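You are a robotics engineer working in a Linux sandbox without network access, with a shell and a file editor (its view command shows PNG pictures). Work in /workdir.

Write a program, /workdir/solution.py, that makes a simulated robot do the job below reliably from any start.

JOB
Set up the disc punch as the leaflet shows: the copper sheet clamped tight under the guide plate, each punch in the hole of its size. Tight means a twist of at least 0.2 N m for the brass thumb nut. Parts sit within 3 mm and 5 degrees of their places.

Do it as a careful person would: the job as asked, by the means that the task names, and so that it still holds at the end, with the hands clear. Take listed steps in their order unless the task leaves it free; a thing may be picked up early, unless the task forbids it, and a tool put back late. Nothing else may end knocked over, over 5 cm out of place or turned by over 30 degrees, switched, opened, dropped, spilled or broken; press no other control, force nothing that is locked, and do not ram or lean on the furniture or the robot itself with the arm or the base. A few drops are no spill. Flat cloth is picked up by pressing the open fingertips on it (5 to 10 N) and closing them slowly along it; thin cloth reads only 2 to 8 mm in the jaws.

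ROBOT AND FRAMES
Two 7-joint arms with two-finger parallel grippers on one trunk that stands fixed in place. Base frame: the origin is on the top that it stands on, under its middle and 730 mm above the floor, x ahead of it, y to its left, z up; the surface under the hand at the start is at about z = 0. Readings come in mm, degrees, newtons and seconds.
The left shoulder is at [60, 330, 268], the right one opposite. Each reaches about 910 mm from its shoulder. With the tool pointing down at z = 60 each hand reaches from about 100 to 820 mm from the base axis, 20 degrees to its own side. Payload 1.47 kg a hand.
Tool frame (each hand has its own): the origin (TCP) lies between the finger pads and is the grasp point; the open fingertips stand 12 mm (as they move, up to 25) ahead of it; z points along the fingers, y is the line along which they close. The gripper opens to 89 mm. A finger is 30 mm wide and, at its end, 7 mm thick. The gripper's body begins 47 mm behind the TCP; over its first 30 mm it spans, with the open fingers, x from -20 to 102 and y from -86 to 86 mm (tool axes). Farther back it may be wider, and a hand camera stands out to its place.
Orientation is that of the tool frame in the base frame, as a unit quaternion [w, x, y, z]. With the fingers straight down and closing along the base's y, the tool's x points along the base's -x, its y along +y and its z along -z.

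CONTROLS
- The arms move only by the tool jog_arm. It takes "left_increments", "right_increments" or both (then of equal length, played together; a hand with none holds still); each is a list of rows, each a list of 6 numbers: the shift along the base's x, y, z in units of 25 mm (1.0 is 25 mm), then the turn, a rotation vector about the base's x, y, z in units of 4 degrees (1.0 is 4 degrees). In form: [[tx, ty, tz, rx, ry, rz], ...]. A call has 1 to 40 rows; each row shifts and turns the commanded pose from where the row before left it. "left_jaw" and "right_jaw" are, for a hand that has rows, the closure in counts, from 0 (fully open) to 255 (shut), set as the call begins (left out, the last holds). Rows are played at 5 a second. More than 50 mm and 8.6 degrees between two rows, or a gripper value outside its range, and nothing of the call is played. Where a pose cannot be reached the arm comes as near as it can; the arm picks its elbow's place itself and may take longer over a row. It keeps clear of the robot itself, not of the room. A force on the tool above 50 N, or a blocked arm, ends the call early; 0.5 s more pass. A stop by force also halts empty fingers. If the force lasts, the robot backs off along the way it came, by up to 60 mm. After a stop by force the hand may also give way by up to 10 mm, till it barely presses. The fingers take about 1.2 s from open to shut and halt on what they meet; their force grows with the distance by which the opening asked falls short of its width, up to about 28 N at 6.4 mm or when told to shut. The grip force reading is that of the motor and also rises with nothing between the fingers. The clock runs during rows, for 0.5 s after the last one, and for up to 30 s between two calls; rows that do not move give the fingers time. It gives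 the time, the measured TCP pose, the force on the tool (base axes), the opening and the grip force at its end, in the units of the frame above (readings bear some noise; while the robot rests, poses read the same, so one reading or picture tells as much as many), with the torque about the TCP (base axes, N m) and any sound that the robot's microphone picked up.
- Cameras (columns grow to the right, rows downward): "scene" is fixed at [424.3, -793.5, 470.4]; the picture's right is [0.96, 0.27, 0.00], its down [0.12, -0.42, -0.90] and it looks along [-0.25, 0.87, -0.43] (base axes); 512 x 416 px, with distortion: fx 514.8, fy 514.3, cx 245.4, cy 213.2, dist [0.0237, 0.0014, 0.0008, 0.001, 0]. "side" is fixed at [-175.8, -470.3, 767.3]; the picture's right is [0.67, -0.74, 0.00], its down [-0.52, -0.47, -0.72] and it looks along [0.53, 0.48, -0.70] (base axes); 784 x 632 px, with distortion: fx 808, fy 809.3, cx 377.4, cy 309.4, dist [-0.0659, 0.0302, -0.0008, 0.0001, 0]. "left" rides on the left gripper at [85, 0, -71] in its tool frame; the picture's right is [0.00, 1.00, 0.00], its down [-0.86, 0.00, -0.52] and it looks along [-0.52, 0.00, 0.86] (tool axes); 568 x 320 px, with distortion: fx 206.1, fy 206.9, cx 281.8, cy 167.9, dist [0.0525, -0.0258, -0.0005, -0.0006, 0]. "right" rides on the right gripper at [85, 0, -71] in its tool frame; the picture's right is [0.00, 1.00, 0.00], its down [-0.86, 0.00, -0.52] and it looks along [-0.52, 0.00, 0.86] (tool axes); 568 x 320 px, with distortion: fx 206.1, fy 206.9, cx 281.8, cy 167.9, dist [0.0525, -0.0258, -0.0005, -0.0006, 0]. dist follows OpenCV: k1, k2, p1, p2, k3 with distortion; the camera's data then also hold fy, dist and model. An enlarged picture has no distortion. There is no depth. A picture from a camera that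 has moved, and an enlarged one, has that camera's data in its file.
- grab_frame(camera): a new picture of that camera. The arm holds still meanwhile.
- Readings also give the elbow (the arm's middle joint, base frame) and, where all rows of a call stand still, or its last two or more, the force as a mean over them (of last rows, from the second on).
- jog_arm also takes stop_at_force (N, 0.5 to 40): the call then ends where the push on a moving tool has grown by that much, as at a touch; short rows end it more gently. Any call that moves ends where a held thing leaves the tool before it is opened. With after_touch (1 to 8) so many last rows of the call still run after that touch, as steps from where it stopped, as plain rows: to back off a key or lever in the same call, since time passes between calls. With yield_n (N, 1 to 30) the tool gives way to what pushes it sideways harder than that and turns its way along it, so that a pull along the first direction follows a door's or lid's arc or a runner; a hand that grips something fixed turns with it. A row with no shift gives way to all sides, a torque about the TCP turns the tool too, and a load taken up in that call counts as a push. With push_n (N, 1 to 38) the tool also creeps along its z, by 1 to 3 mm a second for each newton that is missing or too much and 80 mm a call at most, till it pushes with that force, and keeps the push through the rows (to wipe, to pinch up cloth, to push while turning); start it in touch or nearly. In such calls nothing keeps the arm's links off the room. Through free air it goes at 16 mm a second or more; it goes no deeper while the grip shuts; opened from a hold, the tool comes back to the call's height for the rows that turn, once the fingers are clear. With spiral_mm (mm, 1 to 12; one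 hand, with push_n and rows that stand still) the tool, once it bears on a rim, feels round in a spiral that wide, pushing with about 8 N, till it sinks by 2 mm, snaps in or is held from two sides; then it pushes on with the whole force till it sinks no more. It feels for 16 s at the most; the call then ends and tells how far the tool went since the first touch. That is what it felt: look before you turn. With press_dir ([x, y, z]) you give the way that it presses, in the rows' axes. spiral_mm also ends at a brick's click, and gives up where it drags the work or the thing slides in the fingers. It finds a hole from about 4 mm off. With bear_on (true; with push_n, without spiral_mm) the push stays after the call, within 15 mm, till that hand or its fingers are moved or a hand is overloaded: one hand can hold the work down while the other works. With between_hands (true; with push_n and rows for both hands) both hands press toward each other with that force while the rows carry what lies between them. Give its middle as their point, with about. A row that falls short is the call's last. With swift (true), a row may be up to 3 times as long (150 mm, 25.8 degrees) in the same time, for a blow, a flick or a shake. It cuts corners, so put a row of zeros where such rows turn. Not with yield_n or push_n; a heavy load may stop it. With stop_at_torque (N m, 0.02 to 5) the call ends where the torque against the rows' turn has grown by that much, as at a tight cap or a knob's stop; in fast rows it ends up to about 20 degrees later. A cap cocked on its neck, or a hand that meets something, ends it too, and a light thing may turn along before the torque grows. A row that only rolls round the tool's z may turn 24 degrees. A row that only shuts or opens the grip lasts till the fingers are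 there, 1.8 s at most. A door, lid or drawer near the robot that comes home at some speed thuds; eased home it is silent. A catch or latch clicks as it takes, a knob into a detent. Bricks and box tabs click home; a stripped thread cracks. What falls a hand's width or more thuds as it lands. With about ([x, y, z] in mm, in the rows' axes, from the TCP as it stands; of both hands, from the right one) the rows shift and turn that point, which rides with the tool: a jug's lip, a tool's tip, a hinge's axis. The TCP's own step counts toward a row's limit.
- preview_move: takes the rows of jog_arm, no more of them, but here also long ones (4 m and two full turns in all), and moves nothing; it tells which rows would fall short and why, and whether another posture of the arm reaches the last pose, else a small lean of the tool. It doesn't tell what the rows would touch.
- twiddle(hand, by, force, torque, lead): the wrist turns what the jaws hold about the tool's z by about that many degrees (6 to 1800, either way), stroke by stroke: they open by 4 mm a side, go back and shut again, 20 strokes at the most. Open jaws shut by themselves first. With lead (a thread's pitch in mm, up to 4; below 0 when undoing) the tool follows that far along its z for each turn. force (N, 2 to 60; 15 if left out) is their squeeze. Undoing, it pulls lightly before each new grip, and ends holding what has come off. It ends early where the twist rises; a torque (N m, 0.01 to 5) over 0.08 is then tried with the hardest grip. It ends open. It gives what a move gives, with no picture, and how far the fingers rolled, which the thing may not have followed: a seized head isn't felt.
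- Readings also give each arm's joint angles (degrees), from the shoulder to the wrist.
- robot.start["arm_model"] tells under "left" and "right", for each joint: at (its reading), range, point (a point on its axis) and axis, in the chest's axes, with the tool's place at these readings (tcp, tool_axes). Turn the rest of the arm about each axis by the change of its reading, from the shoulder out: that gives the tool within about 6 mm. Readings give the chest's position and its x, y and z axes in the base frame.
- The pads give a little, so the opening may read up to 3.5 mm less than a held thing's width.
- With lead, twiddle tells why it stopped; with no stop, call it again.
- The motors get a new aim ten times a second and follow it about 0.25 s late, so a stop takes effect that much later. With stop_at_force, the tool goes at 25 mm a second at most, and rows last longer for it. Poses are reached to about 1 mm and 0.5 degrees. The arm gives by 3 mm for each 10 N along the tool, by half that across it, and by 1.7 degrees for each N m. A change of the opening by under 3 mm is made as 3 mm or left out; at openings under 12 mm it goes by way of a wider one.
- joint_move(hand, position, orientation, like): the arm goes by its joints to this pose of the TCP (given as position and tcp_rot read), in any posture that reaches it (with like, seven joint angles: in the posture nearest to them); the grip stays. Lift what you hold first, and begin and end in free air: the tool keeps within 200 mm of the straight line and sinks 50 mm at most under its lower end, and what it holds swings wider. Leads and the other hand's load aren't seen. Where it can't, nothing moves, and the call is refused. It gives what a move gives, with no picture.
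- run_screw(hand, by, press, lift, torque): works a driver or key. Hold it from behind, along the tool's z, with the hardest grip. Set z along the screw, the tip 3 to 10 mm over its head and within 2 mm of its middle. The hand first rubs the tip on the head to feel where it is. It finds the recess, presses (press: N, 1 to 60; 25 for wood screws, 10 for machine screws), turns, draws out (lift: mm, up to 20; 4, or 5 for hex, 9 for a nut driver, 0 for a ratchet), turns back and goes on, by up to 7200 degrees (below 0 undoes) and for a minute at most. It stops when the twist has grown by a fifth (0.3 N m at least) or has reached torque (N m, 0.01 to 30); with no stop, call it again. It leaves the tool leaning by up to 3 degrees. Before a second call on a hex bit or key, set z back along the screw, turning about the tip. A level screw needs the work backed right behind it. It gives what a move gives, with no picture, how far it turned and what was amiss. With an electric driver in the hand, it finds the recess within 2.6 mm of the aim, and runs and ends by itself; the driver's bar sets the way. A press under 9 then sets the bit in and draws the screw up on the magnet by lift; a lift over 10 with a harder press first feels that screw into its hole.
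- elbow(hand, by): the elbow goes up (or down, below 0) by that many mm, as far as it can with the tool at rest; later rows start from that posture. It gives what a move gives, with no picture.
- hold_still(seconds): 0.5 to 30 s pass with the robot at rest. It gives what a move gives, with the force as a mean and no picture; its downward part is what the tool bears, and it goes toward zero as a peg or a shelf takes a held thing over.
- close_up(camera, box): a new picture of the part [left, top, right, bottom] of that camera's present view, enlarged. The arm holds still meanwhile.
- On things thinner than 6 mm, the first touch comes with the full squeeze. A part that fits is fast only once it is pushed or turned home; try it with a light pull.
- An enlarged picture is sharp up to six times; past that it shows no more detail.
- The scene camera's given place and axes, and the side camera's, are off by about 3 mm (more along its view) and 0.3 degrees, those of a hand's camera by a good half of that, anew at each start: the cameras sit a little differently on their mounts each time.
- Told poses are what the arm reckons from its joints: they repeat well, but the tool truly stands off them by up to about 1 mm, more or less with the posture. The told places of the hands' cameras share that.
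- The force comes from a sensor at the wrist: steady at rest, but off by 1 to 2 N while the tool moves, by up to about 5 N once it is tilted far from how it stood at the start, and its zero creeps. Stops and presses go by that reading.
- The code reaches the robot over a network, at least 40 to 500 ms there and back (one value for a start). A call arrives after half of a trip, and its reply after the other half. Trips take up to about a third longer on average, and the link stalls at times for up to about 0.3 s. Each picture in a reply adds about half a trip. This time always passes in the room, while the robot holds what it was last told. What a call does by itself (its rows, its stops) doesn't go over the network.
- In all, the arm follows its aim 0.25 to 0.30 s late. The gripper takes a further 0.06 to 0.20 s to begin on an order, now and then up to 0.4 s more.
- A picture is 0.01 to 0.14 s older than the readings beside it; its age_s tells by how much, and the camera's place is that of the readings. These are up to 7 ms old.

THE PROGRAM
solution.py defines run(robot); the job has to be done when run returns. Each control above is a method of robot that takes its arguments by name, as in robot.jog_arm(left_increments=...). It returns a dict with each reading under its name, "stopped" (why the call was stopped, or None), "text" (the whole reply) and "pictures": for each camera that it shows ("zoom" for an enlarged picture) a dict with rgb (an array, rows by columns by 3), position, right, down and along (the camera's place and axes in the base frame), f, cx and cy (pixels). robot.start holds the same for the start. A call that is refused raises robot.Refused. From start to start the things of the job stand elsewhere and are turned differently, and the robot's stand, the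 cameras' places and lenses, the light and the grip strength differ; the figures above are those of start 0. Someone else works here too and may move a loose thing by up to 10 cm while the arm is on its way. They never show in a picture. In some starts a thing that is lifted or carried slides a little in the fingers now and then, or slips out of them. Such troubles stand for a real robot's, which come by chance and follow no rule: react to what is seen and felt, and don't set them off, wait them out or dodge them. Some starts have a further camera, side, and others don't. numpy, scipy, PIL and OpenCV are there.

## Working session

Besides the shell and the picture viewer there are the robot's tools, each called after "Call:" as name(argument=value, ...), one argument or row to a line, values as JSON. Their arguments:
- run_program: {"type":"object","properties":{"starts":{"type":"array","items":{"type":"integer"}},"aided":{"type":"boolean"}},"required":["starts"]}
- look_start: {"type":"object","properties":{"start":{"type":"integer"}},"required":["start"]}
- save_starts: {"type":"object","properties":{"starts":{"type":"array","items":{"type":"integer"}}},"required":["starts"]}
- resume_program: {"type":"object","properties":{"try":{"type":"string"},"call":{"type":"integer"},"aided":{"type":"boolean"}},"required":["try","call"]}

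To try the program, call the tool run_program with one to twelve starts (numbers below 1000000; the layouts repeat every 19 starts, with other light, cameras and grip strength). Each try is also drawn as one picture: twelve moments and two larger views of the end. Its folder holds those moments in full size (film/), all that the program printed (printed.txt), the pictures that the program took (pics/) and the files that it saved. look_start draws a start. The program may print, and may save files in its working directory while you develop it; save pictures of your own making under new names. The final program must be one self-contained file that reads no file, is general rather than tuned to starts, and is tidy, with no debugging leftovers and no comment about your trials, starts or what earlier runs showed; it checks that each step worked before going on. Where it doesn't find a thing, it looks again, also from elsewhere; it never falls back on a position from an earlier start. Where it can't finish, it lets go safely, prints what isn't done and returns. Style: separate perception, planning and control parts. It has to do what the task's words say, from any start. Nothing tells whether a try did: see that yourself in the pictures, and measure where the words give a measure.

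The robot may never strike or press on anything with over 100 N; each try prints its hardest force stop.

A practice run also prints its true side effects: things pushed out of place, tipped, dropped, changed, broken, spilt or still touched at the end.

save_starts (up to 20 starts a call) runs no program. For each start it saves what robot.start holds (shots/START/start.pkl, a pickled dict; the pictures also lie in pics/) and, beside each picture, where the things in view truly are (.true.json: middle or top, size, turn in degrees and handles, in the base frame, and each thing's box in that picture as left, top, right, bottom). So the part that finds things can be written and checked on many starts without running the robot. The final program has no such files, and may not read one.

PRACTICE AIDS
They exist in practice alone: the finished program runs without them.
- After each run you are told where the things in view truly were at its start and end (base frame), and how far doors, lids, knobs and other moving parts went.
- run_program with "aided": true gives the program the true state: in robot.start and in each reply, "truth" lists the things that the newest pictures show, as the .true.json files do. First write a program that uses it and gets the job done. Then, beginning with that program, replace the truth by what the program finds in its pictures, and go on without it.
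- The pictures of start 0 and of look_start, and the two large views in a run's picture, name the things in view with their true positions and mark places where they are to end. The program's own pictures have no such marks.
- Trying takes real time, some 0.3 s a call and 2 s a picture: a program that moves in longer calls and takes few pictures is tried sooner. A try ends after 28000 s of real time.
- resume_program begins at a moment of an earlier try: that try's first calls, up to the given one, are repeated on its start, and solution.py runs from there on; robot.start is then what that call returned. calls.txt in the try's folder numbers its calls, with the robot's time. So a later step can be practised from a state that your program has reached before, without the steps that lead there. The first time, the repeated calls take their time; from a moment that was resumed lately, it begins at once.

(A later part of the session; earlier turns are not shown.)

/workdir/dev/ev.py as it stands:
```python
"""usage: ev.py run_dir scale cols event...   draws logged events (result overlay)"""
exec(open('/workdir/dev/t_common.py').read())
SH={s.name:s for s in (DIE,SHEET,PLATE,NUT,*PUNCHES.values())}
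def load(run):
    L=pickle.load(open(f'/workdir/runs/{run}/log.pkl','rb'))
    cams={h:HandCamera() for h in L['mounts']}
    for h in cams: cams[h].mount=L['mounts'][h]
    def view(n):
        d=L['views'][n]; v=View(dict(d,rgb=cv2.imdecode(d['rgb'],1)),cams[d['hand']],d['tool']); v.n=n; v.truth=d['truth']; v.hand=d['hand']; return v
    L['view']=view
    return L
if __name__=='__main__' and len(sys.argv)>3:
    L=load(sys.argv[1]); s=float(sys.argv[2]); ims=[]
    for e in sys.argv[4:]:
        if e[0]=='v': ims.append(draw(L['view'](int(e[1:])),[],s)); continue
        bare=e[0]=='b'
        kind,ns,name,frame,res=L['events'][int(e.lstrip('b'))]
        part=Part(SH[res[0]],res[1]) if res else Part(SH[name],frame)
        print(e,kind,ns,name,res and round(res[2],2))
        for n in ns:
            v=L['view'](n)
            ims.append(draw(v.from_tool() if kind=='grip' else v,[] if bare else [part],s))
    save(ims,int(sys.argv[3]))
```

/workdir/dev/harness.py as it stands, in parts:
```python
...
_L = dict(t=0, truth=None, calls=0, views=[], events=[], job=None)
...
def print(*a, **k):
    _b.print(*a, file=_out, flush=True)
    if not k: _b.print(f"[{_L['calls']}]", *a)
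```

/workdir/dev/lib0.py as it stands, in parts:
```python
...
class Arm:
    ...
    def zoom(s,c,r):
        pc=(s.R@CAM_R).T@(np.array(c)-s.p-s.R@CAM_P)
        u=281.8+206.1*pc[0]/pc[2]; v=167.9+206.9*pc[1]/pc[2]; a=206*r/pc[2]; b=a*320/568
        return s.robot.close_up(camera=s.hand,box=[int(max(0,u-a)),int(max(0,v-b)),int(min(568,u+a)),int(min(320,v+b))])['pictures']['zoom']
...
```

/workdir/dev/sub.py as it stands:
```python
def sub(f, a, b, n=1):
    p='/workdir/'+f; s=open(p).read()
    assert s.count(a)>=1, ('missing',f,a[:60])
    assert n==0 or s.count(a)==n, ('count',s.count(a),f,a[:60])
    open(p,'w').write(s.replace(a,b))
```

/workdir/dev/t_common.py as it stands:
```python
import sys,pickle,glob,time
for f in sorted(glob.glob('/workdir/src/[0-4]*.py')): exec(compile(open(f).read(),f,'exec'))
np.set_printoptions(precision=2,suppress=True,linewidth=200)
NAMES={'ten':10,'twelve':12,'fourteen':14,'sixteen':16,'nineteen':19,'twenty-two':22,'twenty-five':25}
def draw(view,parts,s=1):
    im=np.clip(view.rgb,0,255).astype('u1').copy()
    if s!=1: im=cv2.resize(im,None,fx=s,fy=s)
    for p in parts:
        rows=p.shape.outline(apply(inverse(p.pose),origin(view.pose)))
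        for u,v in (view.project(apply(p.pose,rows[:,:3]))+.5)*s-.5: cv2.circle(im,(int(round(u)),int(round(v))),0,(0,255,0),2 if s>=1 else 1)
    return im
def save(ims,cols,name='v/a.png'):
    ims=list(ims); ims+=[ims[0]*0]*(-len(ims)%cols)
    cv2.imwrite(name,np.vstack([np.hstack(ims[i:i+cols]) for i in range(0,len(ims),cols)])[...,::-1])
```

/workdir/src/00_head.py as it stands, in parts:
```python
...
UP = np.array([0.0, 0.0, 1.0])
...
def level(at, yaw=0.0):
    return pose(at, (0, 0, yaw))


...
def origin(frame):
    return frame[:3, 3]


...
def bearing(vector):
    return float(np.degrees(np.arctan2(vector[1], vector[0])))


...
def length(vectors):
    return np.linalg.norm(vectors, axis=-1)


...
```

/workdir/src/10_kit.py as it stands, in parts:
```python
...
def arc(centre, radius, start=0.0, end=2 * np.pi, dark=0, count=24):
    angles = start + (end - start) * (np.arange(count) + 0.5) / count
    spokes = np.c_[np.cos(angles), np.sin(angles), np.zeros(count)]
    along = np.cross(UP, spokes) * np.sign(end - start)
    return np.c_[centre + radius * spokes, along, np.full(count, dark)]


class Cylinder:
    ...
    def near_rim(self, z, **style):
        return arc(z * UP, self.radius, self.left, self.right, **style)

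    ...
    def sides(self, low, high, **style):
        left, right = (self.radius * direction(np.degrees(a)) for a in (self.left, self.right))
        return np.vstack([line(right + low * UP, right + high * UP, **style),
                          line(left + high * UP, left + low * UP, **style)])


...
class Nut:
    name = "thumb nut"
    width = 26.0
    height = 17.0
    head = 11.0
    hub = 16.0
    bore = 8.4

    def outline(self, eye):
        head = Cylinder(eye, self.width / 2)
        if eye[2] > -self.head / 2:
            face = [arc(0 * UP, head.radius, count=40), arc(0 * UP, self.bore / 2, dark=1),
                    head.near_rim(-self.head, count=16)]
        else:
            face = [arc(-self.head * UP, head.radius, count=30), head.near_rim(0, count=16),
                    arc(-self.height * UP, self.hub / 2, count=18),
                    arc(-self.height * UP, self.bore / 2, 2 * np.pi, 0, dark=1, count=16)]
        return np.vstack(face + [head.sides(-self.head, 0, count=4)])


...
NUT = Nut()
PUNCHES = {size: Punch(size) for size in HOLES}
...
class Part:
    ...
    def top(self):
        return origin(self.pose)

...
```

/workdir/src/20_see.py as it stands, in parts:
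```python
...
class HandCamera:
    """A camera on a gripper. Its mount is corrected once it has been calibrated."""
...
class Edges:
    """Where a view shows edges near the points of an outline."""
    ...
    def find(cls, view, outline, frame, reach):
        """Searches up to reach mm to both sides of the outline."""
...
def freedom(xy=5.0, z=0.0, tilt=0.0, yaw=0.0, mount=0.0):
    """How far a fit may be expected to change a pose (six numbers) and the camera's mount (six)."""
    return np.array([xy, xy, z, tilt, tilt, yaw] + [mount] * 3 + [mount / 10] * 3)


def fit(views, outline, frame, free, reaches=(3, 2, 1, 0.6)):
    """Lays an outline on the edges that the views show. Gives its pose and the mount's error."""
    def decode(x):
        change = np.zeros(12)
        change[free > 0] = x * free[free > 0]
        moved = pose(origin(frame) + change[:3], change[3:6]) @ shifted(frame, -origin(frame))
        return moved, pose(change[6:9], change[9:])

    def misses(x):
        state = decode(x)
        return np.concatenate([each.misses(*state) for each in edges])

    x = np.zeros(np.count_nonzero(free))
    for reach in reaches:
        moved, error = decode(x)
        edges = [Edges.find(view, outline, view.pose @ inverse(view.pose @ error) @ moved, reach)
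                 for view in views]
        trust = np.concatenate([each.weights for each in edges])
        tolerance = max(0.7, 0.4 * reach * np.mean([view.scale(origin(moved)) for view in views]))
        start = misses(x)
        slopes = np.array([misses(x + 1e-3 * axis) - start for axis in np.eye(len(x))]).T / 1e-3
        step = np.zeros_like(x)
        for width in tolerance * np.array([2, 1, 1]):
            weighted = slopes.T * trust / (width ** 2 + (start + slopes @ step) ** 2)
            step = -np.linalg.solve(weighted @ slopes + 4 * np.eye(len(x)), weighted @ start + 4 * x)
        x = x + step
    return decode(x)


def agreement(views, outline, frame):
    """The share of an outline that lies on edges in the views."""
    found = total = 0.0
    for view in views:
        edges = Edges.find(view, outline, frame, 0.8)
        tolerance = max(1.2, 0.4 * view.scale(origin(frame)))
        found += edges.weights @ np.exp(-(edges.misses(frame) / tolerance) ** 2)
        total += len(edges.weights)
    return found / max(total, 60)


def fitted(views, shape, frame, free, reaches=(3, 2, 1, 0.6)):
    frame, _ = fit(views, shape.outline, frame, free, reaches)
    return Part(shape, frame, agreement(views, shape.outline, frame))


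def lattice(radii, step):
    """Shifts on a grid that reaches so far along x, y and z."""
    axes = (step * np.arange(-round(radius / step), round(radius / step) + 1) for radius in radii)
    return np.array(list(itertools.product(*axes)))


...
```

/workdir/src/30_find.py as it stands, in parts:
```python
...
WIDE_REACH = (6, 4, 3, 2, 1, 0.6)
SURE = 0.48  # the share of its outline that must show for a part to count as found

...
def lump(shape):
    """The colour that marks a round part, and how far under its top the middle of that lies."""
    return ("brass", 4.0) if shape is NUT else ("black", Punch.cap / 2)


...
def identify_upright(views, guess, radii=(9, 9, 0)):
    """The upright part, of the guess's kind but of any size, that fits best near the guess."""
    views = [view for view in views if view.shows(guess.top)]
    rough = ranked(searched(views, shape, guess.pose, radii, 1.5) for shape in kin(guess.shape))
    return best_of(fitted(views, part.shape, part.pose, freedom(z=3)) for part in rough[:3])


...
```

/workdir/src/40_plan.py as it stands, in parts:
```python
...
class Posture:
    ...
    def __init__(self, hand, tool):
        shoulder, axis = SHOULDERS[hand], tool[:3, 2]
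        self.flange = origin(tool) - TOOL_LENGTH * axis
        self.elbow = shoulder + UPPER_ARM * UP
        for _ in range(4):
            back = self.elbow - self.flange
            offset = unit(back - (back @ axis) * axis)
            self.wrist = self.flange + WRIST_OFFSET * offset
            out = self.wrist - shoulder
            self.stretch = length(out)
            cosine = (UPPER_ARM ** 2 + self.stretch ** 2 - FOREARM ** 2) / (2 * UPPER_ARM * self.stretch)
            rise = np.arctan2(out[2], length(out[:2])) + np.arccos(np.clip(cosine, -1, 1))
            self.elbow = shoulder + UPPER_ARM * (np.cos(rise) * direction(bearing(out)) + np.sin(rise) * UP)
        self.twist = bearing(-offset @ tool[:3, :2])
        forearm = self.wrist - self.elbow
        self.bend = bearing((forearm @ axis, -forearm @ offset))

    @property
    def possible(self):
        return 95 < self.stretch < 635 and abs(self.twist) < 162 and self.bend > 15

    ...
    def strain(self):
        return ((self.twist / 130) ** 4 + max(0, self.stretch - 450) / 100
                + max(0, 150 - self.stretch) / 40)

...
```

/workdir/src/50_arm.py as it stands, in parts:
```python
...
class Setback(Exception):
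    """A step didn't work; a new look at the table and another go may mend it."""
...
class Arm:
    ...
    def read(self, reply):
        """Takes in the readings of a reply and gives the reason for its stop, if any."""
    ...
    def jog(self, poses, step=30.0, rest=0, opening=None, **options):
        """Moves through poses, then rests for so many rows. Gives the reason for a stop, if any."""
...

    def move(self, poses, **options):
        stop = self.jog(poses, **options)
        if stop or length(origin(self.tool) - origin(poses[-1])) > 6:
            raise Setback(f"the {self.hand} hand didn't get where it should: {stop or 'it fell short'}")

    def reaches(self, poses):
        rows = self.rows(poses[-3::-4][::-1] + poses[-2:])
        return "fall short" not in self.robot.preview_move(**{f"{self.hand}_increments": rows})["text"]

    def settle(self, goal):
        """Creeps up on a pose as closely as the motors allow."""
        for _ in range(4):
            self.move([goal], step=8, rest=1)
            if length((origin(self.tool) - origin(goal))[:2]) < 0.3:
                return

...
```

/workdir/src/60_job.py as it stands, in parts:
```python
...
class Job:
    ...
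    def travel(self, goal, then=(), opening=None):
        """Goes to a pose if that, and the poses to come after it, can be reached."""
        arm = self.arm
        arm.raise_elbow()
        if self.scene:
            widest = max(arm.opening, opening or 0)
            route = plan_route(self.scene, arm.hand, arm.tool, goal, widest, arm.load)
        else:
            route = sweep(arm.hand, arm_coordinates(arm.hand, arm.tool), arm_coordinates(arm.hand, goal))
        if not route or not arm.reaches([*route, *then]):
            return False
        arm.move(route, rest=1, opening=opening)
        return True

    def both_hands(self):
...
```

View /workdir/v/a.png

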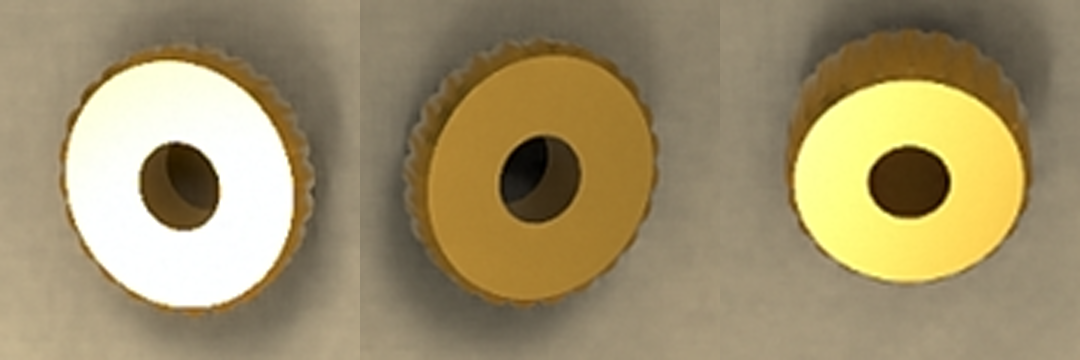

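View /workdir/v/b.png

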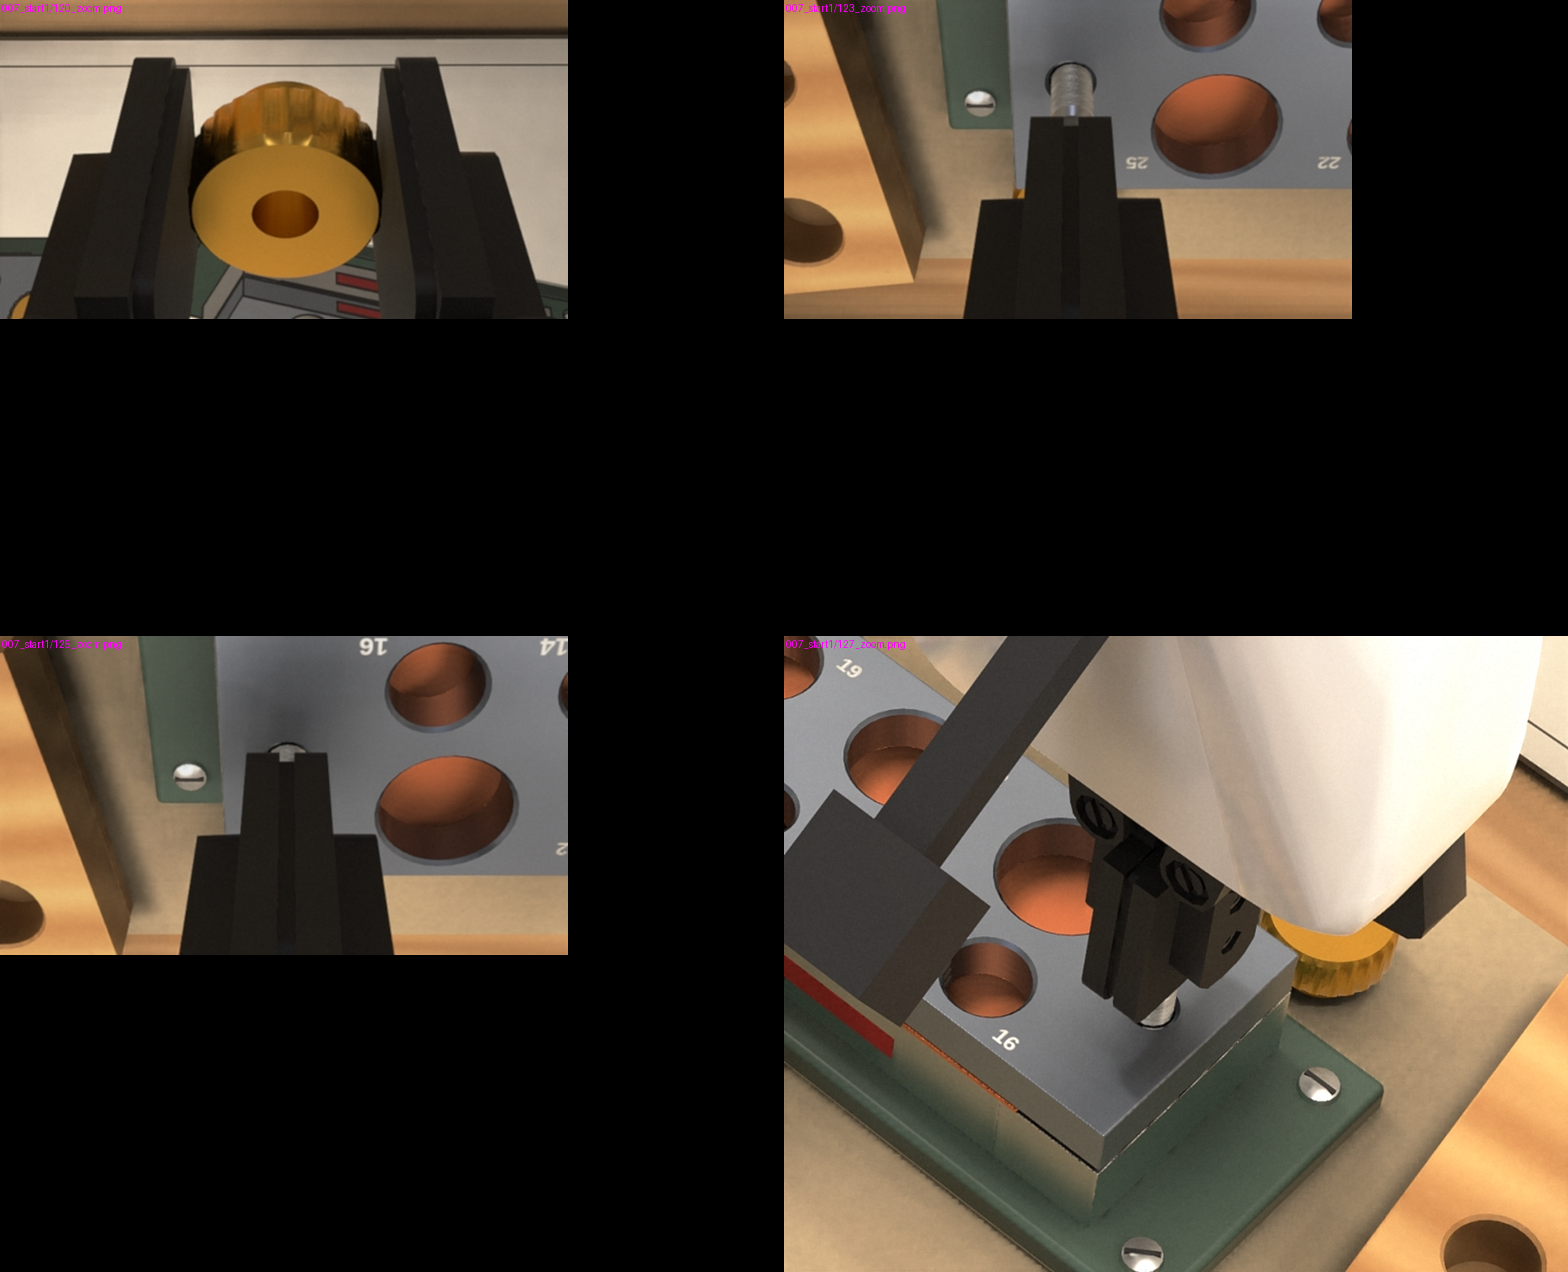

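```bash
cd /workdir && cat > dev/t_stale.py <<'EOF'
exec(open('/workdir/dev/ev.py').read())
import json
run='016_start0'
L=load(run)
fs=sorted(glob.glob(f'runs/{run}/pics/*zoom.json'))
print(len(fs),len(L['views']))
D={'left':[],'right':[]}
for f,d in zip(fs,L['views']):
    j=json.load(open(f))
    D[d['hand']].append(np.array(j['position'])-origin(d['tool']@HandCamera.NOMINAL))
print(j)
for h in D: print(h,np.mean(D[h],0),np.std(D[h],0),np.abs(D[h]-np.mean(D[h],0)).max(0))
o=lambda eye: np.vstack([arc(0*UP,12.1,count=40),arc(0*UP,4.2,dark=1)])
for e in (9,11,13,15):
    kind,ns,name,frame,res=L['events'][e]
    for n in ns:
        v=L['view'](n); f,_=fit([v],o,level((243.7,17,17)),freedom(),(2,1,.6))
        print(e,v.hand,origin(v.tool),origin(f),round(agreement([v],o,f),2),np.array(json.load(open(fs[n]))['position'])-origin(v.tool@HandCamera.NOMINAL))
EOF
python dev/t_stale.py
```

```text
74 74
{'position': [249.9, 207.0, 360.5], 'right': [1.0, 0.004, 0.005], 'down': [0.0009, -0.8561, 0.5168], 'along': [0.0064, -0.5168, -0.8561], 'f': 1236.4, 'cx': 315.2, 'cy': 215.2, 'age_s': 0.033}
left [-0.06 -0.4  -0.05] [0.2  0.19 0.17] [0.62 0.41 0.41]
right [ 0.58  0.   -0.73] [0.18 0.18 0.14] [0.37 0.37 0.38]
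9 left [180.2  62.4 289.7] [243.99  17.37  17.  ] 0.96 [-0.12 -0.6  -0.23]
9 left [320.2  61.5 290. ] [243.84  16.67  17.  ] 0.87 [-0.21 -0.3  -0.12]
9 left [249.6 -87.6 290. ] [243.09  17.04  17.  ] 0.95 [ 0.08 -0.32 -0.33]
11 right [180.3 -29.2 289.8] [243.81  16.76  17.  ] 0.99 [ 0.53  0.16 -0.83]
11 right [319.8 -28.  289.6] [243.96  16.66  17.  ] 0.98 [ 0.32 -0.06 -0.81]
11 right [249.9 121.5 290.1] [244.09  16.72  17.  ] 0.98 [ 0.83 -0.1  -0.75]
13 left [179.7  62.  290.2] [243.94  17.41  17.  ] 0.95 [ 0.05 -0.61 -0.1 ]
13 left [320.7  61.3 290.1] [244.13  16.48  17.  ] 0.87 [-0.23 -0.11  0.01]
13 left [249.3 -88.2 290.1] [243.27  17.09  17.  ] 0.95 [-0.44 -0.11 -0.18]
15 right [179.7 -28.4 290. ] [243.71  16.77  17.  ] 0.99 [ 0.76  0.17 -0.7 ]
15 right [320.3 -27.9 290.4] [244.05  16.51  17.  ] 0.98 [ 0.65  0.1  -0.75]
15 right [250.2 121.6 290.1] [244.62  16.81  17.  ] 0.99 [ 0.4   0.18 -0.63]
```

```bash
cd /workdir && python - <<'EOF'
exec(open('/workdir/dev/sub.py').read())
sub('src/10_kit.py','''    head = 11.0
    hub = 16.0
''','''    head = 10.0
    face = 24.2
    hub = 16.0
''')
sub('src/10_kit.py','''            face = [arc(0 * UP, head.radius, count=40), arc(0 * UP, self.bore / 2, dark=1),
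                    head.near_rim(-self.head, count=16)]
        else:
            face = [arc(-self.head * UP, head.radius, count=30), head.near_rim(0, count=16),
''','''            face = [arc(0 * UP, self.face / 2, count=40), arc(0 * UP, self.bore / 2, dark=1),
                    head.near_rim(1 - self.head, count=12)]
        else:
            face = [arc(-self.head * UP, self.face / 2, count=30), head.near_rim(-1, count=12),
''')
sub('src/10_kit.py','head.sides(-self.head, 0, count=4)','head.sides(1 - self.head, -1, count=3)')
sub('src/20_see.py','''    """The share of an outline that lies on edges in the views."""
    found = total = 0.0
    for view in views:
        edges = Edges.find(view, outline, frame, 0.8)
        tolerance = max(1.2, 0.4 * view.scale(origin(frame)))
        found += edges.weights @ np.exp(-(edges.misses(frame) / tolerance) ** 2)
''','''    """The share of an outline that lies on edges in the views, each of which may be a little off."""
    found = total = 0.0
    for view in views:
        edges, scale = Edges.find(view, outline, frame, 1.0), view.scale(origin(frame))
        misses = edges.misses(frame) + scale * lattice((0.6, 0.6), 0.2) @ edges.normals.T
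        found += (np.exp(-(misses / max(1.1, 0.35 * scale)) ** 2) @ edges.weights).max()
''')
sub('src/20_see.py','''"""Shifts on a grid that reaches so far along x, y and z."""''','''"""Shifts on a grid that reaches so far along each axis."""''')
sub('src/20_see.py','def lattice','@cache\ndef lattice')
EOF
cat dev/t_survey.py; time python dev/t_survey.py
```

```text
exec(open('dev/t_common.py').read())
for f in sorted(glob.glob('runs/014_*/log.pkl')):
    log=pickle.load(open(f,'rb')); cams={'left':HandCamera(),'right':HandCamera()}
    views=[View(p,cams[h],T) for h,T,p,_ in log]
    truth={(t['name'],tuple(t['centre'])):t for l in log for t in l[3]}
    t0=time.time(); die=find_die(views)
    for h,c in cams.items():
        vs=[v for v in views if v.camera is c]
        d,e=fit(vs,DIE.outline,die.pose,freedom(xy=.01,mount=2),(6,4,3,2,1)); c.mount=c.mount@e
    lf=find_leaflet(views,die)
    print('==',f[9:16],die.top,'leaflet',apply(lf,(0,96.5,0)),round(yaw_of(lf)),[(t['centre'],t['yaw']) for t in truth.values() if t['name']=='punch leaflet'])
    for feat,key,hs in (('black','millimetre',[54,58]),('brass','nut',[14])):
        out=[];false=[]; T=[t for t in truth.values() if key in t['name']]
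        for s,p in find_spots(views,feat,TABLE,hs,0.15):
            l=apply(inverse(lf),p)
            if l[1]>0 and abs(l[0])<225: continue
            P=standing_punch(views,p) if feat=='black' else fitted(views,NUT,level((*p[:2],17)),freedom(),(5,3,2,1))
            t=min(T,key=lambda t:length(p[:2]-t['centre'][:2])); e=length(P.top[:2]-t['centre'][:2])
            if e<8: out.append(f"{NAMES.get(t['name'].split()[0],'n')}>{P.shape.width}:{s:.2f} q{P.quality:.2f} e{e:.0f} z{P.top[2]:.0f}")
            else: false.append(f"q{P.quality:.2f}/{s:.2f}({p[0]:.0f},{p[1]:.0f},{P.top[2]:.0f})")
        print(len(out),'/',len(T),', '.join(out),'\n    false',len(false),' '.join(sorted(false)[::-1][:4]),round(time.time()-t0,1))
== start11 [267.45 -50.25  26.  ] leaflet [482.95 -49.63   0.  ] -90 [([482.0, -48.0, 133.0], -90.0)]Traceback (most recent call last):
  File "/workdir/dev/t_survey.py", line 17, in <module>
    P=standing_punch(views,p) if feat=='black' else fitted(views,NUT,level((*p[:2],17)),freedom(),(5,3,2,1))
      ^^^^^^^^^^^^^^
NameError: name 'standing_punch' is not defined

real	0m1.001s
user	0m1.119s
sys	0m0.122s
```

```bash
cd /workdir && python - <<'EOF'
exec(open('/workdir/dev/sub.py').read())
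sub('dev/t_survey.py',"P=standing_punch(views,p) if feat=='black' else fitted(views,NUT,level((*p[:2],17)),freedom(),(5,3,2,1))","sh=NUT if feat=='brass' else PUNCHES[16]; P=identify_upright(views,Part(sh,level(p+lump(sh)[1]*UP)))")
sub('dev/t_survey.py',''':{s:.2f} q{P.quality:.2f} e{e:.0f} z{P.top[2]:.0f}")''',''' {P.quality:.2f}")''')
sub('dev/t_survey.py',"    print('==',f[9:16],die.top,'leaflet'","    if 0: print('==',f[9:16],die.top,'leaflet'")
EOF
time python dev/t_survey.py
```

```text
Traceback (most recent call last):
  File "/workdir/dev/t_survey.py", line 17, in <module>
    sh=NUT if feat=='brass' else PUNCHES[16]; P=identify_upright(views,Part(sh,level(p+lump(sh)[1]*UP)))
                                                ~~~~~~~~~~~~~~~~^^^^^^^^^^^^^^^^^^^^^^^^^^^^^^^^^^^^^^^^
  File "/workdir/src/30_find.py", line 60, in identify_upright
    return best_of(fitted(views, part.shape, part.pose, freedom(z=3)) for part in rough[:3])
  File "/workdir/src/20_see.py", line 299, in best_of
    return ranked(parts)[0]
           ~~~~~~^^^^^^^
  File "/workdir/src/20_see.py", line 295, in ranked
    return sorted(parts, key=lambda part: -part.quality)
  File "/workdir/src/30_find.py", line 60, in <genexpr>
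    return best_of(fitted(views, part.shape, part.pose, freedom(z=3)) for part in rough[:3])
                   ~~~~~~^^^^^^^^^^^^^^^^^^^^^^^^^^^^^^^^^^^^^^^^^^^^
  File "/workdir/src/20_see.py", line 264, in fitted
    frame, _ = fit(views, shape.outline, frame, free, reaches)
               ~~~^^^^^^^^^^^^^^^^^^^^^^^^^^^^^^^^^^^^^^^^^^^^
  File "/workdir/src/20_see.py", line 240, in fit
    trust = np.concatenate([each.weights for each in edges])
ValueError: need at least one array to concatenate

real	0m3.256s
user	0m3.412s
sys	0m0.080s
```

```bash
cd /workdir && python - <<'EOF'
exec(open('/workdir/dev/sub.py').read())
sub('src/20_see.py',"    for reach in reaches:\n","    for reach in reaches if views else ():\n")
EOF
time python dev/t_survey.py
```

```text
7 / 7 19>19 0.73, 22>22 0.72, 25>25 0.73, 14>14 0.73, 12>12 0.70, 16>16 0.72, 10>10 0.73 
    false 35 q0.40/0.30(305,-520,61) q0.38/0.23(258,142,60) q0.37/0.27(280,-50,60) q0.37/0.24(252,170,58) 3.3
2 / 2 n>26.0 0.82, n>26.0 0.77 
    false 10 q0.35/0.17(118,-318,15) q0.26/0.29(75,272,18) q0.26/0.26(640,255,18) q0.25/0.16(282,-115,24) 3.6
7 / 7 19>19 0.87, 22>22 0.82, 16>16 0.82, 14>14 0.71, 12>12 0.77, 25>25 0.64, 10>10 0.75 
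    false 35 q0.38/0.25(278,-140,60) q0.37/0.25(360,340,60) q0.36/0.15(158,282,64) q0.34/0.21(270,235,62) 3.6
2 / 2 n>26.0 0.79, n>26.0 0.77 
    false 12 q0.32/0.27(210,250,17) q0.31/0.28(-20,322,18) q0.30/0.27(50,272,19) q0.29/0.27(22,290,17) 3.9
7 / 7 19>19 0.73, 22>22 0.69, 25>25 0.72, 16>16 0.73, 14>14 0.66, 12>12 0.66, 10>10 0.71 
    false 52 q0.39/0.31(440,-520,65) q0.37/0.34(432,-485,61) q0.37/0.31(422,-85,64) q0.37/0.22(385,18,63) 5.3
2 / 2 n>26.0 0.77, n>26.0 0.71 
    false 19 q0.38/0.26(115,312,16) q0.29/0.19(400,-75,22) q0.26/0.30(118,-315,19) q0.25/0.22(105,-365,19) 5.9
7 / 7 22>22 0.68, 25>25 0.75, 16>16 0.71, 19>19 0.74, 14>14 0.68, 12>12 0.69, 10>10 0.63 
    false 52 q0.50/0.24(545,340,58) q0.39/0.57(335,-520,59) q0.37/0.36(180,-500,62) q0.37/0.26(388,-140,54) 4.3
2 / 2 n>26.0 0.80, n>26.0 0.76 
    false 25 q0.42/0.25(115,-320,15) q0.40/0.27(102,288,15) q0.39/0.27(115,310,16) q0.33/0.16(45,-278,13) 4.7
7 / 7 22>22 0.77, 19>19 0.74, 14>14 0.69, 25>25 0.76, 12>12 0.73, 16>16 0.76, 10>10 0.69 
    false 34 q0.42/0.30(352,-520,59) q0.42/0.22(378,75,59) q0.41/0.36(345,-482,61) q0.39/0.36(250,-470,59) 3.0
2 / 2 n>26.0 0.80, n>26.0 0.78 
    false 10 q0.38/0.29(115,315,16) q0.26/0.29(102,292,16) q0.26/0.20(338,20,25) q0.25/0.29(75,275,17) 3.2
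7 / 7 22>22 0.73, 25>25 0.76, 16>16 0.84, 14>14 0.76, 19>19 0.76, 12>12 0.74, 10>10 0.73 
    false 35 q0.45/0.28(280,138,61) q0.43/0.27(350,-520,60) q0.43/0.17(298,-95,52) q0.41/0.33(80,-515,61) 2.9
2 / 2 n>26.0 0.81, n>26.0 0.82 
    false 7 q0.40/0.31(25,285,14) q0.39/0.26(48,270,14) q0.35/0.26(265,340,18) q0.33/0.29(48,-280,14) 3.0
7 / 7 25>25 0.68, 22>22 0.68, 19>19 0.76, 16>16 0.77, 14>14 0.67, 12>12 0.74, 10>10 0.63 
    false 37 q0.47/0.31(508,312,59) q0.45/0.15(388,50,59) q0.39/0.29(375,-140,63) q0.38/0.35(365,42,55) 3.3
2 / 2 n>26.0 0.77, n>26.0 0.70 
    false 30 q0.46/0.28(100,290,15) q0.43/0.17(118,340,16) q0.39/0.19(315,315,16) q0.34/0.28(48,275,16) 3.8
7 / 7 22>22 0.82, 25>25 0.78, 19>19 0.84, 16>16 0.79, 14>14 0.72, 12>12 0.73, 10>10 0.67 
    false 33 q0.48/0.30(348,-520,67) q0.42/0.37(248,-470,56) q0.41/0.32(80,-508,64) q0.40/0.20(602,-360,61) 2.8
2 / 2 n>26.0 0.80, n>26.0 0.80 
    false 19 q0.37/0.25(115,340,15) q0.31/0.28(102,292,16) q0.29/0.21(308,-75,23) q0.28/0.16(22,-285,14) 3.1
real	0m31.880s
user	0m32.154s
sys	0m0.292s
```

```bash
cd /workdir && python - <<'EOF'
exec(open('/workdir/dev/sub.py').read())
sub('src/30_find.py',"SURE = 0.48","SURE = 0.52")
sub('src/40_plan.py','''        self.bend = bearing((forearm @ axis, -forearm @ offset))
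''','''        self.bend = bearing((forearm @ axis, -forearm @ offset))
        self.from_other_arm = length((self.flange - shoulder * [1, -1, 1])[:2])
''')
sub('src/40_plan.py','''                + max(0, 150 - self.stretch) / 40)''','''                + max(0, 150 - self.stretch) / 40 + max(0, 250 - self.from_other_arm) / 10)''')
sub('src/40_plan.py','''return 95 < self.stretch < 635 and abs(self.twist) < 162 and self.bend > 15''','''return (95 < self.stretch < 635 and abs(self.twist) < 162 and self.bend > 15
                and self.from_other_arm > 195)''')
sub('src/50_arm.py','''    def move(self, poses, **options):
        stop = self.jog(poses, **options)
        if stop or length(origin(self.tool) - origin(poses[-1])) > 6:
            raise Setback(f"the {self.hand} hand didn't get where it should: {stop or 'it fell short'}")
''','''    def move(self, poses, **options):
        """Moves through free air. Tells whether the last pose was reached."""
        stop = self.jog(poses, **options)
        if stop:
            raise Setback(f"the {self.hand} hand was stopped: {stop}")
        return length(origin(self.tool) - origin(poses[-1])) < 4
''')
sub('src/50_arm.py','''            self.move([goal], step=8, rest=1)
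            if length''','''            if not self.move([goal], step=8, rest=1):
                raise Setback(f"the {self.hand} hand fell short")
            if length''')
sub('src/60_job.py','''        if not route or not arm.reaches([*route, *then]):
            return False
        arm.move(route, rest=1, opening=opening)
        return True
''','''        return bool(route) and arm.reaches([*route, *then]) and arm.move(route, rest=1, opening=opening)
''')
sub('dev/harness.py',"if not k: _b.print(f\"[{_L['calls']}]\", *a)","if not k: _b.print(f\"[{_L['calls']}]\", str(a[0])[:130])")
EOF
sh dev/build.sh dev/harness.py
```

```text
1649 solution.py
```

Call:
run_program(
  starts=[0,11],
  aided=true,
)

```text
start 0: the program ran to its end; ended at 1240 s after 469 calls; force stops 0; side effects: none; picture: runs/017_start0/film.png
truly, at the start (base frame, mm): copper sheet middle [225.0, 176.0, 17.0], turned -111.0 degrees; guide plate middle [318.0, 140.0, 21.0], turned -111.0 degrees; ten millimetre punch middle [283.0, -295.0, 35.0], turned -102.0 degrees; twelve millimetre punch middle [267.0, -365.0, 35.0], turned -102.0 degrees; fourteen millimetre punch middle [275.0, -330.0, 35.0], turned -102.0 degrees; sixteen millimetre punch middle [199.0, -30.0, 30.0], turned -5.0 degrees; nineteen millimetre punch middle [227.0, -77.0, 30.0], turned -67.0 degrees; twenty-two millimetre punch middle [349.0, 20.0, 30.0], turned -137.0 degrees; twenty-five millimetre punch middle [402.0, -153.0, 30.0], turned 17.0 degrees; brass thumb nut middle [244.0, 17.0, 9.0], turned 138.0 degrees; brass thumb nut middle [402.0, 156.0, 9.0], turned -3.0 degrees; punch leaflet middle [532.0, -98.0, 133.0], turned -90.0 degrees; punch stand middle [302.0, -318.0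, 10.0], turned -102.0 degrees; plate rest middle [271.0, 158.0, 8.0], turned -111.0 degrees; blue barrel bead middle [325.0, 303.0, 9.0], turned -90.0 degrees; green round bead middle [263.0, 302.0, 8.0], turned -90.0 degrees
truly, at the end (base frame, mm): copper sheet middle [318.0, -99.0, 27.0], turned -90.0 degrees; guide plate middle [318.0, -99.0, 33.0], turned -90.0 degrees; ten millimetre punch middle [302.0, -58.0, 57.0], turned 18.0 degrees; twelve millimetre punch middle [302.0, -84.0, 57.0], turned 48.0 degrees; fourteen millimetre punch middle [302.0, -111.0, 57.0], turned 159.0 degrees; sixteen millimetre punch middle [303.0, -139.0, 57.0], turned -50.0 degrees; nineteen millimetre punch middle [330.0, -61.0, 57.0], turned -82.0 degrees; twenty-two millimetre punch middle [330.0, -96.0, 57.0], turned -136.0 degrees; twenty-five millimetre punch middle [330.0, -134.0, 57.0], turned 32.0 degrees; brass thumb nut middle [318.0, -32.0, 47.0], turned 147.0 degrees; brass thumb nut middle [318.0, -164.0, 47.0], turned -86.0 degrees; blue t-shirt middle [288.0, -598.0, 27.0], its own corners (two of the hem, then the upper outer ends) [[337.0, -543.0, 39.0], [338.0, -694.0, 6.0], [192.0, -613.0, 5.0], [320.0, -524.0, 31.0]], the middle of its top edge [333.0, -532.0, 6.0], 25% lying open; pendant bar middle [343.0, 638.0, 53.0], turned -90.0 degrees; pendant bar middle [343.0, 686.0, 53.0], turned -90.0 degrees; shirt tray middle [190.0, -606.0, 20.0], turned -90.0 degrees; gold end ball middle [190.0, 492.0, 7.0], turned -90.0 degrees
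[469] The disc punch is set up.
[469] cpu 19s

start 11: the program ran to its end; ended at 1074 s after 404 calls; force stops 0; side effects: none; picture: runs/017_start11/film.png
truly, at the start (base frame, mm): copper sheet middle [162.0, 174.0, 17.0], turned -82.0 degrees; guide plate middle [261.0, 188.0, 21.0], turned -82.0 degrees; ten millimetre punch middle [203.0, -285.0, 35.0], turned -85.0 degrees; twelve millimetre punch middle [209.0, -357.0, 35.0], turned -85.0 degrees; fourteen millimetre punch middle [206.0, -321.0, 35.0], turned -85.0 degrees; sixteen millimetre punch middle [344.0, -113.0, 30.0], turned -92.0 degrees; nineteen millimetre punch middle [161.0, -51.0, 30.0], turned -96.0 degrees; twenty-two millimetre punch middle [143.0, -276.0, 30.0], turned -152.0 degrees; twenty-five millimetre punch middle [204.0, -167.0, 30.0], turned -25.0 degrees; brass thumb nut middle [83.0, -131.0, 9.0], turned 167.0 degrees; brass thumb nut middle [346.0, -336.0, 9.0], turned -13.0 degrees; punch leaflet middle [482.0, -48.0, 133.0], turned -90.0 degrees; blue t-shirt middle [238.0, -548.0, 27.0], its own corners (two of the hem, then the upper outer ends) [[286.0, -493.0, 39.0], [288.0, -644.0, 6.0], [142.0, -563.0, 5.0], [269.0, -474.0, 31.0]], the middle of its top edge [283.0, -482.0, 6.0], 25% lying open; shirt tray middle [140.0, -556.0, 20.0], turned -90.0 degrees; plate rest middle [211.0, 181.0, 8.0], turned -82.0 degrees; punch stand middle [228.0, -301.0, 10.0], turned -85.0 degrees
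truly, at the end (base frame, mm): copper sheet middle [268.0, -48.0, 27.0], turned -90.0 degrees; guide plate middle [268.0, -48.0, 33.0], turned -90.0 degrees; ten millimetre punch middle [203.0, -285.0, 35.0], turned -85.0 degrees; twelve millimetre punch middle [209.0, -357.0, 35.0], turned -85.0 degrees; fourteen millimetre punch middle [206.0, -321.0, 35.0], turned -85.0 degrees; sixteen millimetre punch middle [344.0, -113.0, 30.0], turned -92.0 degrees; nineteen millimetre punch middle [161.0, -51.0, 30.0], turned -96.0 degrees; twenty-two millimetre punch middle [143.0, -276.0, 30.0], turned -152.0 degrees; twenty-five millimetre punch middle [279.0, -84.0, 57.0], turned 5.0 degrees; brass thumb nut middle [268.0, 18.0, 47.0], turned 83.0 degrees; brass thumb nut middle [268.0, -114.0, 47.0], turned -6.0 degrees; punch stand middle [228.0, -301.0, 10.0], turned -85.0 degrees; blue t-shirt middle [238.0, -548.0, 27.0], its own corners (two of the hem, then the upper outer ends) [[286.0, -493.0, 39.0], [288.0, -644.0, 6.0], [142.0, -563.0, 5.0], [269.0, -474.0, 31.0]], the middle of its top edge [283.0, -482.0, 6.0], 25% lying open; shirt tray middle [140.0, -556.0, 20.0], turned -90.0 degrees; pendant bar middle [293.0, 688.0, 53.0], turned -90.0 degrees; purple t-shirt middle [46.0, -565.0, 24.0], its own corners (two of the hem, then the upper outer ends) [[2.0, -543.0, 5.0], [34.0, -547.0, 6.0], [-16.0, -534.0, 7.0], [77.0, -619.0, 5.0]], the middle of its top edge [54.0, -496.0, 6.0], 28% lying open
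[78] Setback: the left hand fell short.
[347] Setback: the right hand fell short.
[403] Setback: the right hand fell short.
[404] Stopped, since there were too many setbacks. Not done: put on the 22 mm punch, put on the 19 mm punch, put on the 16 mm punch, put
[404] cpu 19s
```

```bash
cd /workdir && tail -n +16 runs/017_start0/trace.txt | cut -c1-150 | sed 's/ ttilt0//; s/  */ /g'
```

```text
[122|233] jog_arm {'spiral_mm': 4} [318.4, -97.8, 48.9] stopped in row 3 (left hand): it sank and bears again, or is held from two sides; the comm 
[122|233] lower_into_seat True [318.4 -97.8 48.9] h90 p-1 off[ 0.1 -0.1 -0.1]
[125|236] look_at_seat #8 d[ 0.1 -0.5 -0.4] q0.76 experr[ 0.3 0.9 -0.5]
[134|248] identify #9 [244. 16.8 17. ] -> thumb nut [243.2 17.7 17.1] yaw0.0 tilt0.0 q0.81 err[-0.8 0.7 -0.4]
[142|272] follow_up #10 d[ 0.3 -1. -0. ] q0.74 err[-0.5 -0.4 -0.4]
[148|283] grip right thumb nut [243.3 16.7 29.9] h-165 p0 w26.1 f27.4
[152|288] grip_seen #11 [ 0.1 0. 12.7] d[-0.4 0.2 -0. ] turn0.0 q0.84 err[ 0.1 -0.6 -0. ] ttilt1
[157|298] lower_into_seat True [318. -32.9 75.8] h-105 p1 off[-0.1 -0.9 0.6]
[160|301] look_at_seat #12 d[ 0.1 -0.6 0.6] q0.82 experr[ 0. -0.3 0. ]
[172|326] identify #13 [402.1 156.8 16.2] -> thumb nut [401.7 156.7 17.2] yaw0.0 tilt0.0 q0.79 err[-0.3 0.7 -0.3]
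[175|334] follow_up #14 d[ 0. -1.2 0.1] q0.77 err[-0.3 -0.5 -0.2]
[181|345] grip left thumb nut [402.5 155.5 29.9] h-165 p0 w25.2 f28.3
[185|352] grip_seen #15 [-0.6 0. 12.4] d[0.5 0.1 0.3] turn-0.0 q0.80 err[-0.1 0.1 -0.2] ttilt1
[189|360] lower_into_seat True [ 318.3 -164.1 75.4] h136 p-0 off[-0.5 -0. 0.2]
[192|364] look_at_seat #16 d[-0.3 -0.1 0.2] q0.72 experr[ 0.7 -0.1 0. ]
[198|436] twiddle {} [318.0, -32.1, 72.9] 1100.0 
[199|497] twiddle {} [318.1, -32.1, 69.9] 900.0 
[200|540] twiddle {} [318.3, -32.1, 69.5] it turns too hard, or the strokes slip, at about 0.32 N m 198.0 
[204|545] look_at_seat #17 d[ 0. -0.4 -0.1] q0.77 experr[-0.1 -0.1 -0.5]
[212|620] twiddle {} [318.5, -164.2, 70.9] 1090.0 
[213|680] twiddle {} [318.3, -164.0, 66.6] 900.0 
[214|722] twiddle {} [318.6, -163.6, 65.4] it turns too hard, or the strokes slip, at about 0.42 N m 208.0 
[218|727] look_at_seat #18 d[-0.7 -0.2 0.1] q0.83 experr[ 0.7 -0.1 -0.5]
[226|764] twiddle {'torque': 0.3} [318.1, -32.2, 67.0] the twist at the wrist rose to the torque asked for 102.0 
[230|770] look_at_seat #19 d[ 0.4 -0.1 -0.1] q0.77 experr[-0.1 -0.1 -0.5]
[235|790] twiddle {'torque': 0.3} [318.4, -164.0, 66.8] the twist at the wrist rose to the torque asked for 11.0 
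[239|794] look_at_seat #20 d[-0.6 0.2 0.3] q0.86 experr[ 0.7 -0.1 -0.5]
[245|816] twiddle {'torque': 0.3} [318.2, -32.2, 67.6] the twist at the wrist rose to the torque asked for 22.0 
[249|820] look_at_seat #21 d[ 0.2 -0.2 0.3] q0.79 experr[-0.1 -0.1 -0.5]
[258|830] identify #22 [ 401.9 -152.2 60.3] -> 25 mm punch [ 401.7 -151.8 58.9] yaw0.0 tilt0.0 q0.75 err[-0.3 1.2 -1.1]
[265|854] follow_up #23 d[-0.2 -2.3 -0.3] q0.71 err[-0.5 -1. -1.4]
[271|865] grip right 25 mm punch [ 401. -154.3 63.8] h-120 p-0 w24.9 f28.3
[275|869] grip_seen #24 [0.2 0. 5.6] d[-0.3 0.2 -0.8] turn-0.0 q0.81 err[-0. -1.6 -1.5] ttilt1
[281|881] jog_arm {'spiral_mm': 4} [329.0, -135.6, 91.0] stopped in row 3 (right hand): it sank and bears again, or is held from two sides; the com 
[281|881] lower_into_seat True [ 329. -135.6 91. ] h-105 p-0 off[-0.7 -1.4 -0.8]
[284|885] look_at_seat #25 d[ 0.3 -0.7 -0.7] q0.70 experr[-0.4 -0.3 0. ]
[293|896] identify #26 [349.2 20.1 60.4] -> 22 mm punch [349.7 19.7 59.9] yaw0.2 tilt0.0 q0.62 err[ 0.7 -0.3 -0.1]
[300|920] follow_up #27 d[-0.6 0.1 -0.3] q0.75 err[ 0.2 -0.2 -0.4]
[303|927] grip left 22 mm punch [349.8 20.4 65. ] h90 p-0 w21.6 f27.4
[307|932] grip_seen #28 [0.7 0. 5.3] d[-0.2 0.1 -0.2] turn0.0 q0.70 err[-0.3 -0.1 -0. ] ttilt1
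[312|941] lower_into_seat True [330.4 -94.2 92.5] h90 p0 off[0.6 0.3 0.4]
[315|945] look_at_seat #29 d[-0.2 -0.1 -0.2] q0.72 experr[-0.2 1. 0. ]
[324|957] identify #30 [227.1 -77. 58.7] -> 19 mm punch [226.9 -76.8 60.4] yaw0.0 tilt0.0 q0.74 err[-0.1 0.2 0.4]
[327|962] follow_up #31 d[ 0.5 -0.1 -0.4] q0.67 err[0.4 0.1 0. ]
[330|969] grip left 19 mm punch [227.6 -77.5 64.9] h105 p0 w18.9 f28.3
[334|974] grip_seen #32 [-0.3 -0. 4.6] d[-0.3 0.2 0.2] turn0.0 q0.71 err[-0.1 -0.2 0.4]
[339|983] lower_into_seat True [330.5 -61.4 91.9] h90 p-0 off[ 0.9 -0.8 0.1]
[342|987] look_at_seat #33 d[ 0.4 -0.1 -0.5] q0.74 experr[-0.4 1. 0. ]
[351|999] identify #34 [199.1 -30.2 59.6] -> 16 mm punch [198.8 -30. 59.9] yaw0.0 tilt0.0 q0.72 err[-0.2 -0. -0.1]
[358|1023] follow_up #35 d[ 0. -0.4 -0.4] q0.76 err[-0.2 -0.4 -0.5]
[364|1033] grip right 16 mm punch [195.2 -36.3 64.9] h-120 p0 w15.9 f28.1
[368|1038] grip_seen #36 [6.9 0. 5.4] d[-0.5 0.1 0. ] turn0.0 q0.77 err[-1.2 -0.8 -0.7]
[373|1047] lower_into_seat True [ 295.5 -141.1 92.2] h-165 p0 off[-0.4 -0.6 -0.3]
[376|1051] look_at_seat #37 d[-0.6 -0.6 -1.7] q0.73 experr[-0.9 0.2 0. ]
[385|1064] identify #38 [ 275. -330.1 64.3] -> 14 mm punch [ 275.3 -330.1 64.2] yaw0.0 tilt0.0 q0.62 err[ 0.3 -0.1 -0.8]
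[388|1070] follow_up #39 d[-0.5 -0.6 -0.3] q0.71 err[-0.2 -0.7 -1.1]
[394|1080] grip right 14 mm punch [ 273.1 -337.8 68.9] h-105 p0 w14.1 f28.0
[398|1088] grip_seen #40 [ 7.3 -0. 5.1] d[-0.5 0. -0.3] turn-0.0 q0.69 err[-1.3 0.4 -1.4]
[401|1110] jog_arm {'spiral_mm': 4} [293.8, -104.9, 89.8] [-2.6, 1.8, -1.1]
[401|1110] lower_into_seat True [ 293.8 -104.9 89.8] h147 p0 off[-2.4 2. -2. ]
[404|1114] look_at_seat #41 d[-0.7 0.4 -1.7] q0.76 experr[0.1 0.7 0. ]
[405|1116] elbow {} [293.3, -106.0, 141.4] 
[409|1126] elbow {} [294.8, -415.1, 290.0] 
[415|1132] identify #42 [ 267.4 -365. 65. ] -> 12 mm punch [ 267.7 -365.3 64.5] yaw0.0 tilt0.0 q0.66 err[ 0.7 -0.3 -0.5]
[418|1141] follow_up #43 d[-1.3 -0.2 -0.3] q0.74 err[-0.6 -0.4 -0.8]
[424|1151] grip right 12 mm punch [ 272.8 -366.7 69.3] h165 p0 w12.0 f28.2
[428|1162] grip_seen #44 [-6.5 0. 5.1] d[-0.4 0.1 -0.3] turn-0.0 q0.60 err[ 0.8 -0.2 -0.3]
[434|1174] jog_arm {'spiral_mm': 4} [297.4, -79.3, 91.0] stopped in row 3 (right hand): it sank and bears again, or is held from two sides; the com 
[434|1174] lower_into_seat True [297.4 -79.3 91. ] h-45 p-0 off[ 0.2 -0.9 -0.9]
[437|1178] look_at_seat #45 d[ 0.6 -0.9 -0.2] q0.71 experr[0.1 0.7 0. ]
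[446|1191] identify #46 [ 282.7 -294.7 65.4] -> 10 mm punch [ 282.9 -295. 64.5] yaw0.0 tilt0.0 q0.66 err[ 0.9 0. -0.5]
[449|1197] follow_up #47 d[-1. -0.3 -0.2] q0.72 err[-0.1 -0.3 -0.7]
[455|1208] grip right 10 mm punch [ 288.7 -292.9 69.9] h-165 p-0 w9.9 f27.7
[459|1217] grip_seen #48 [-7.2 0. 5.6] d[-0.7 0.2 -0.1] turn0.0 q0.59 err[ 1. -0.9 -0.1]
[463|1227] jog_arm {'spiral_mm': 4} [295.9, -53.0, 91.8] stopped in row 3 (right hand): it sank and bears again, or is held from two sides; the com 
[463|1227] lower_into_seat True [295.9 -53. 91.8] h-45 p-1 off[-0.5 -0.8 -0.6]
[466|1231] look_at_seat #49 d[ 0.9 -0.5 -0. ] q0.64 experr[0. 0.2 0. ]
The disc punch is set up.
cpu 19s
```

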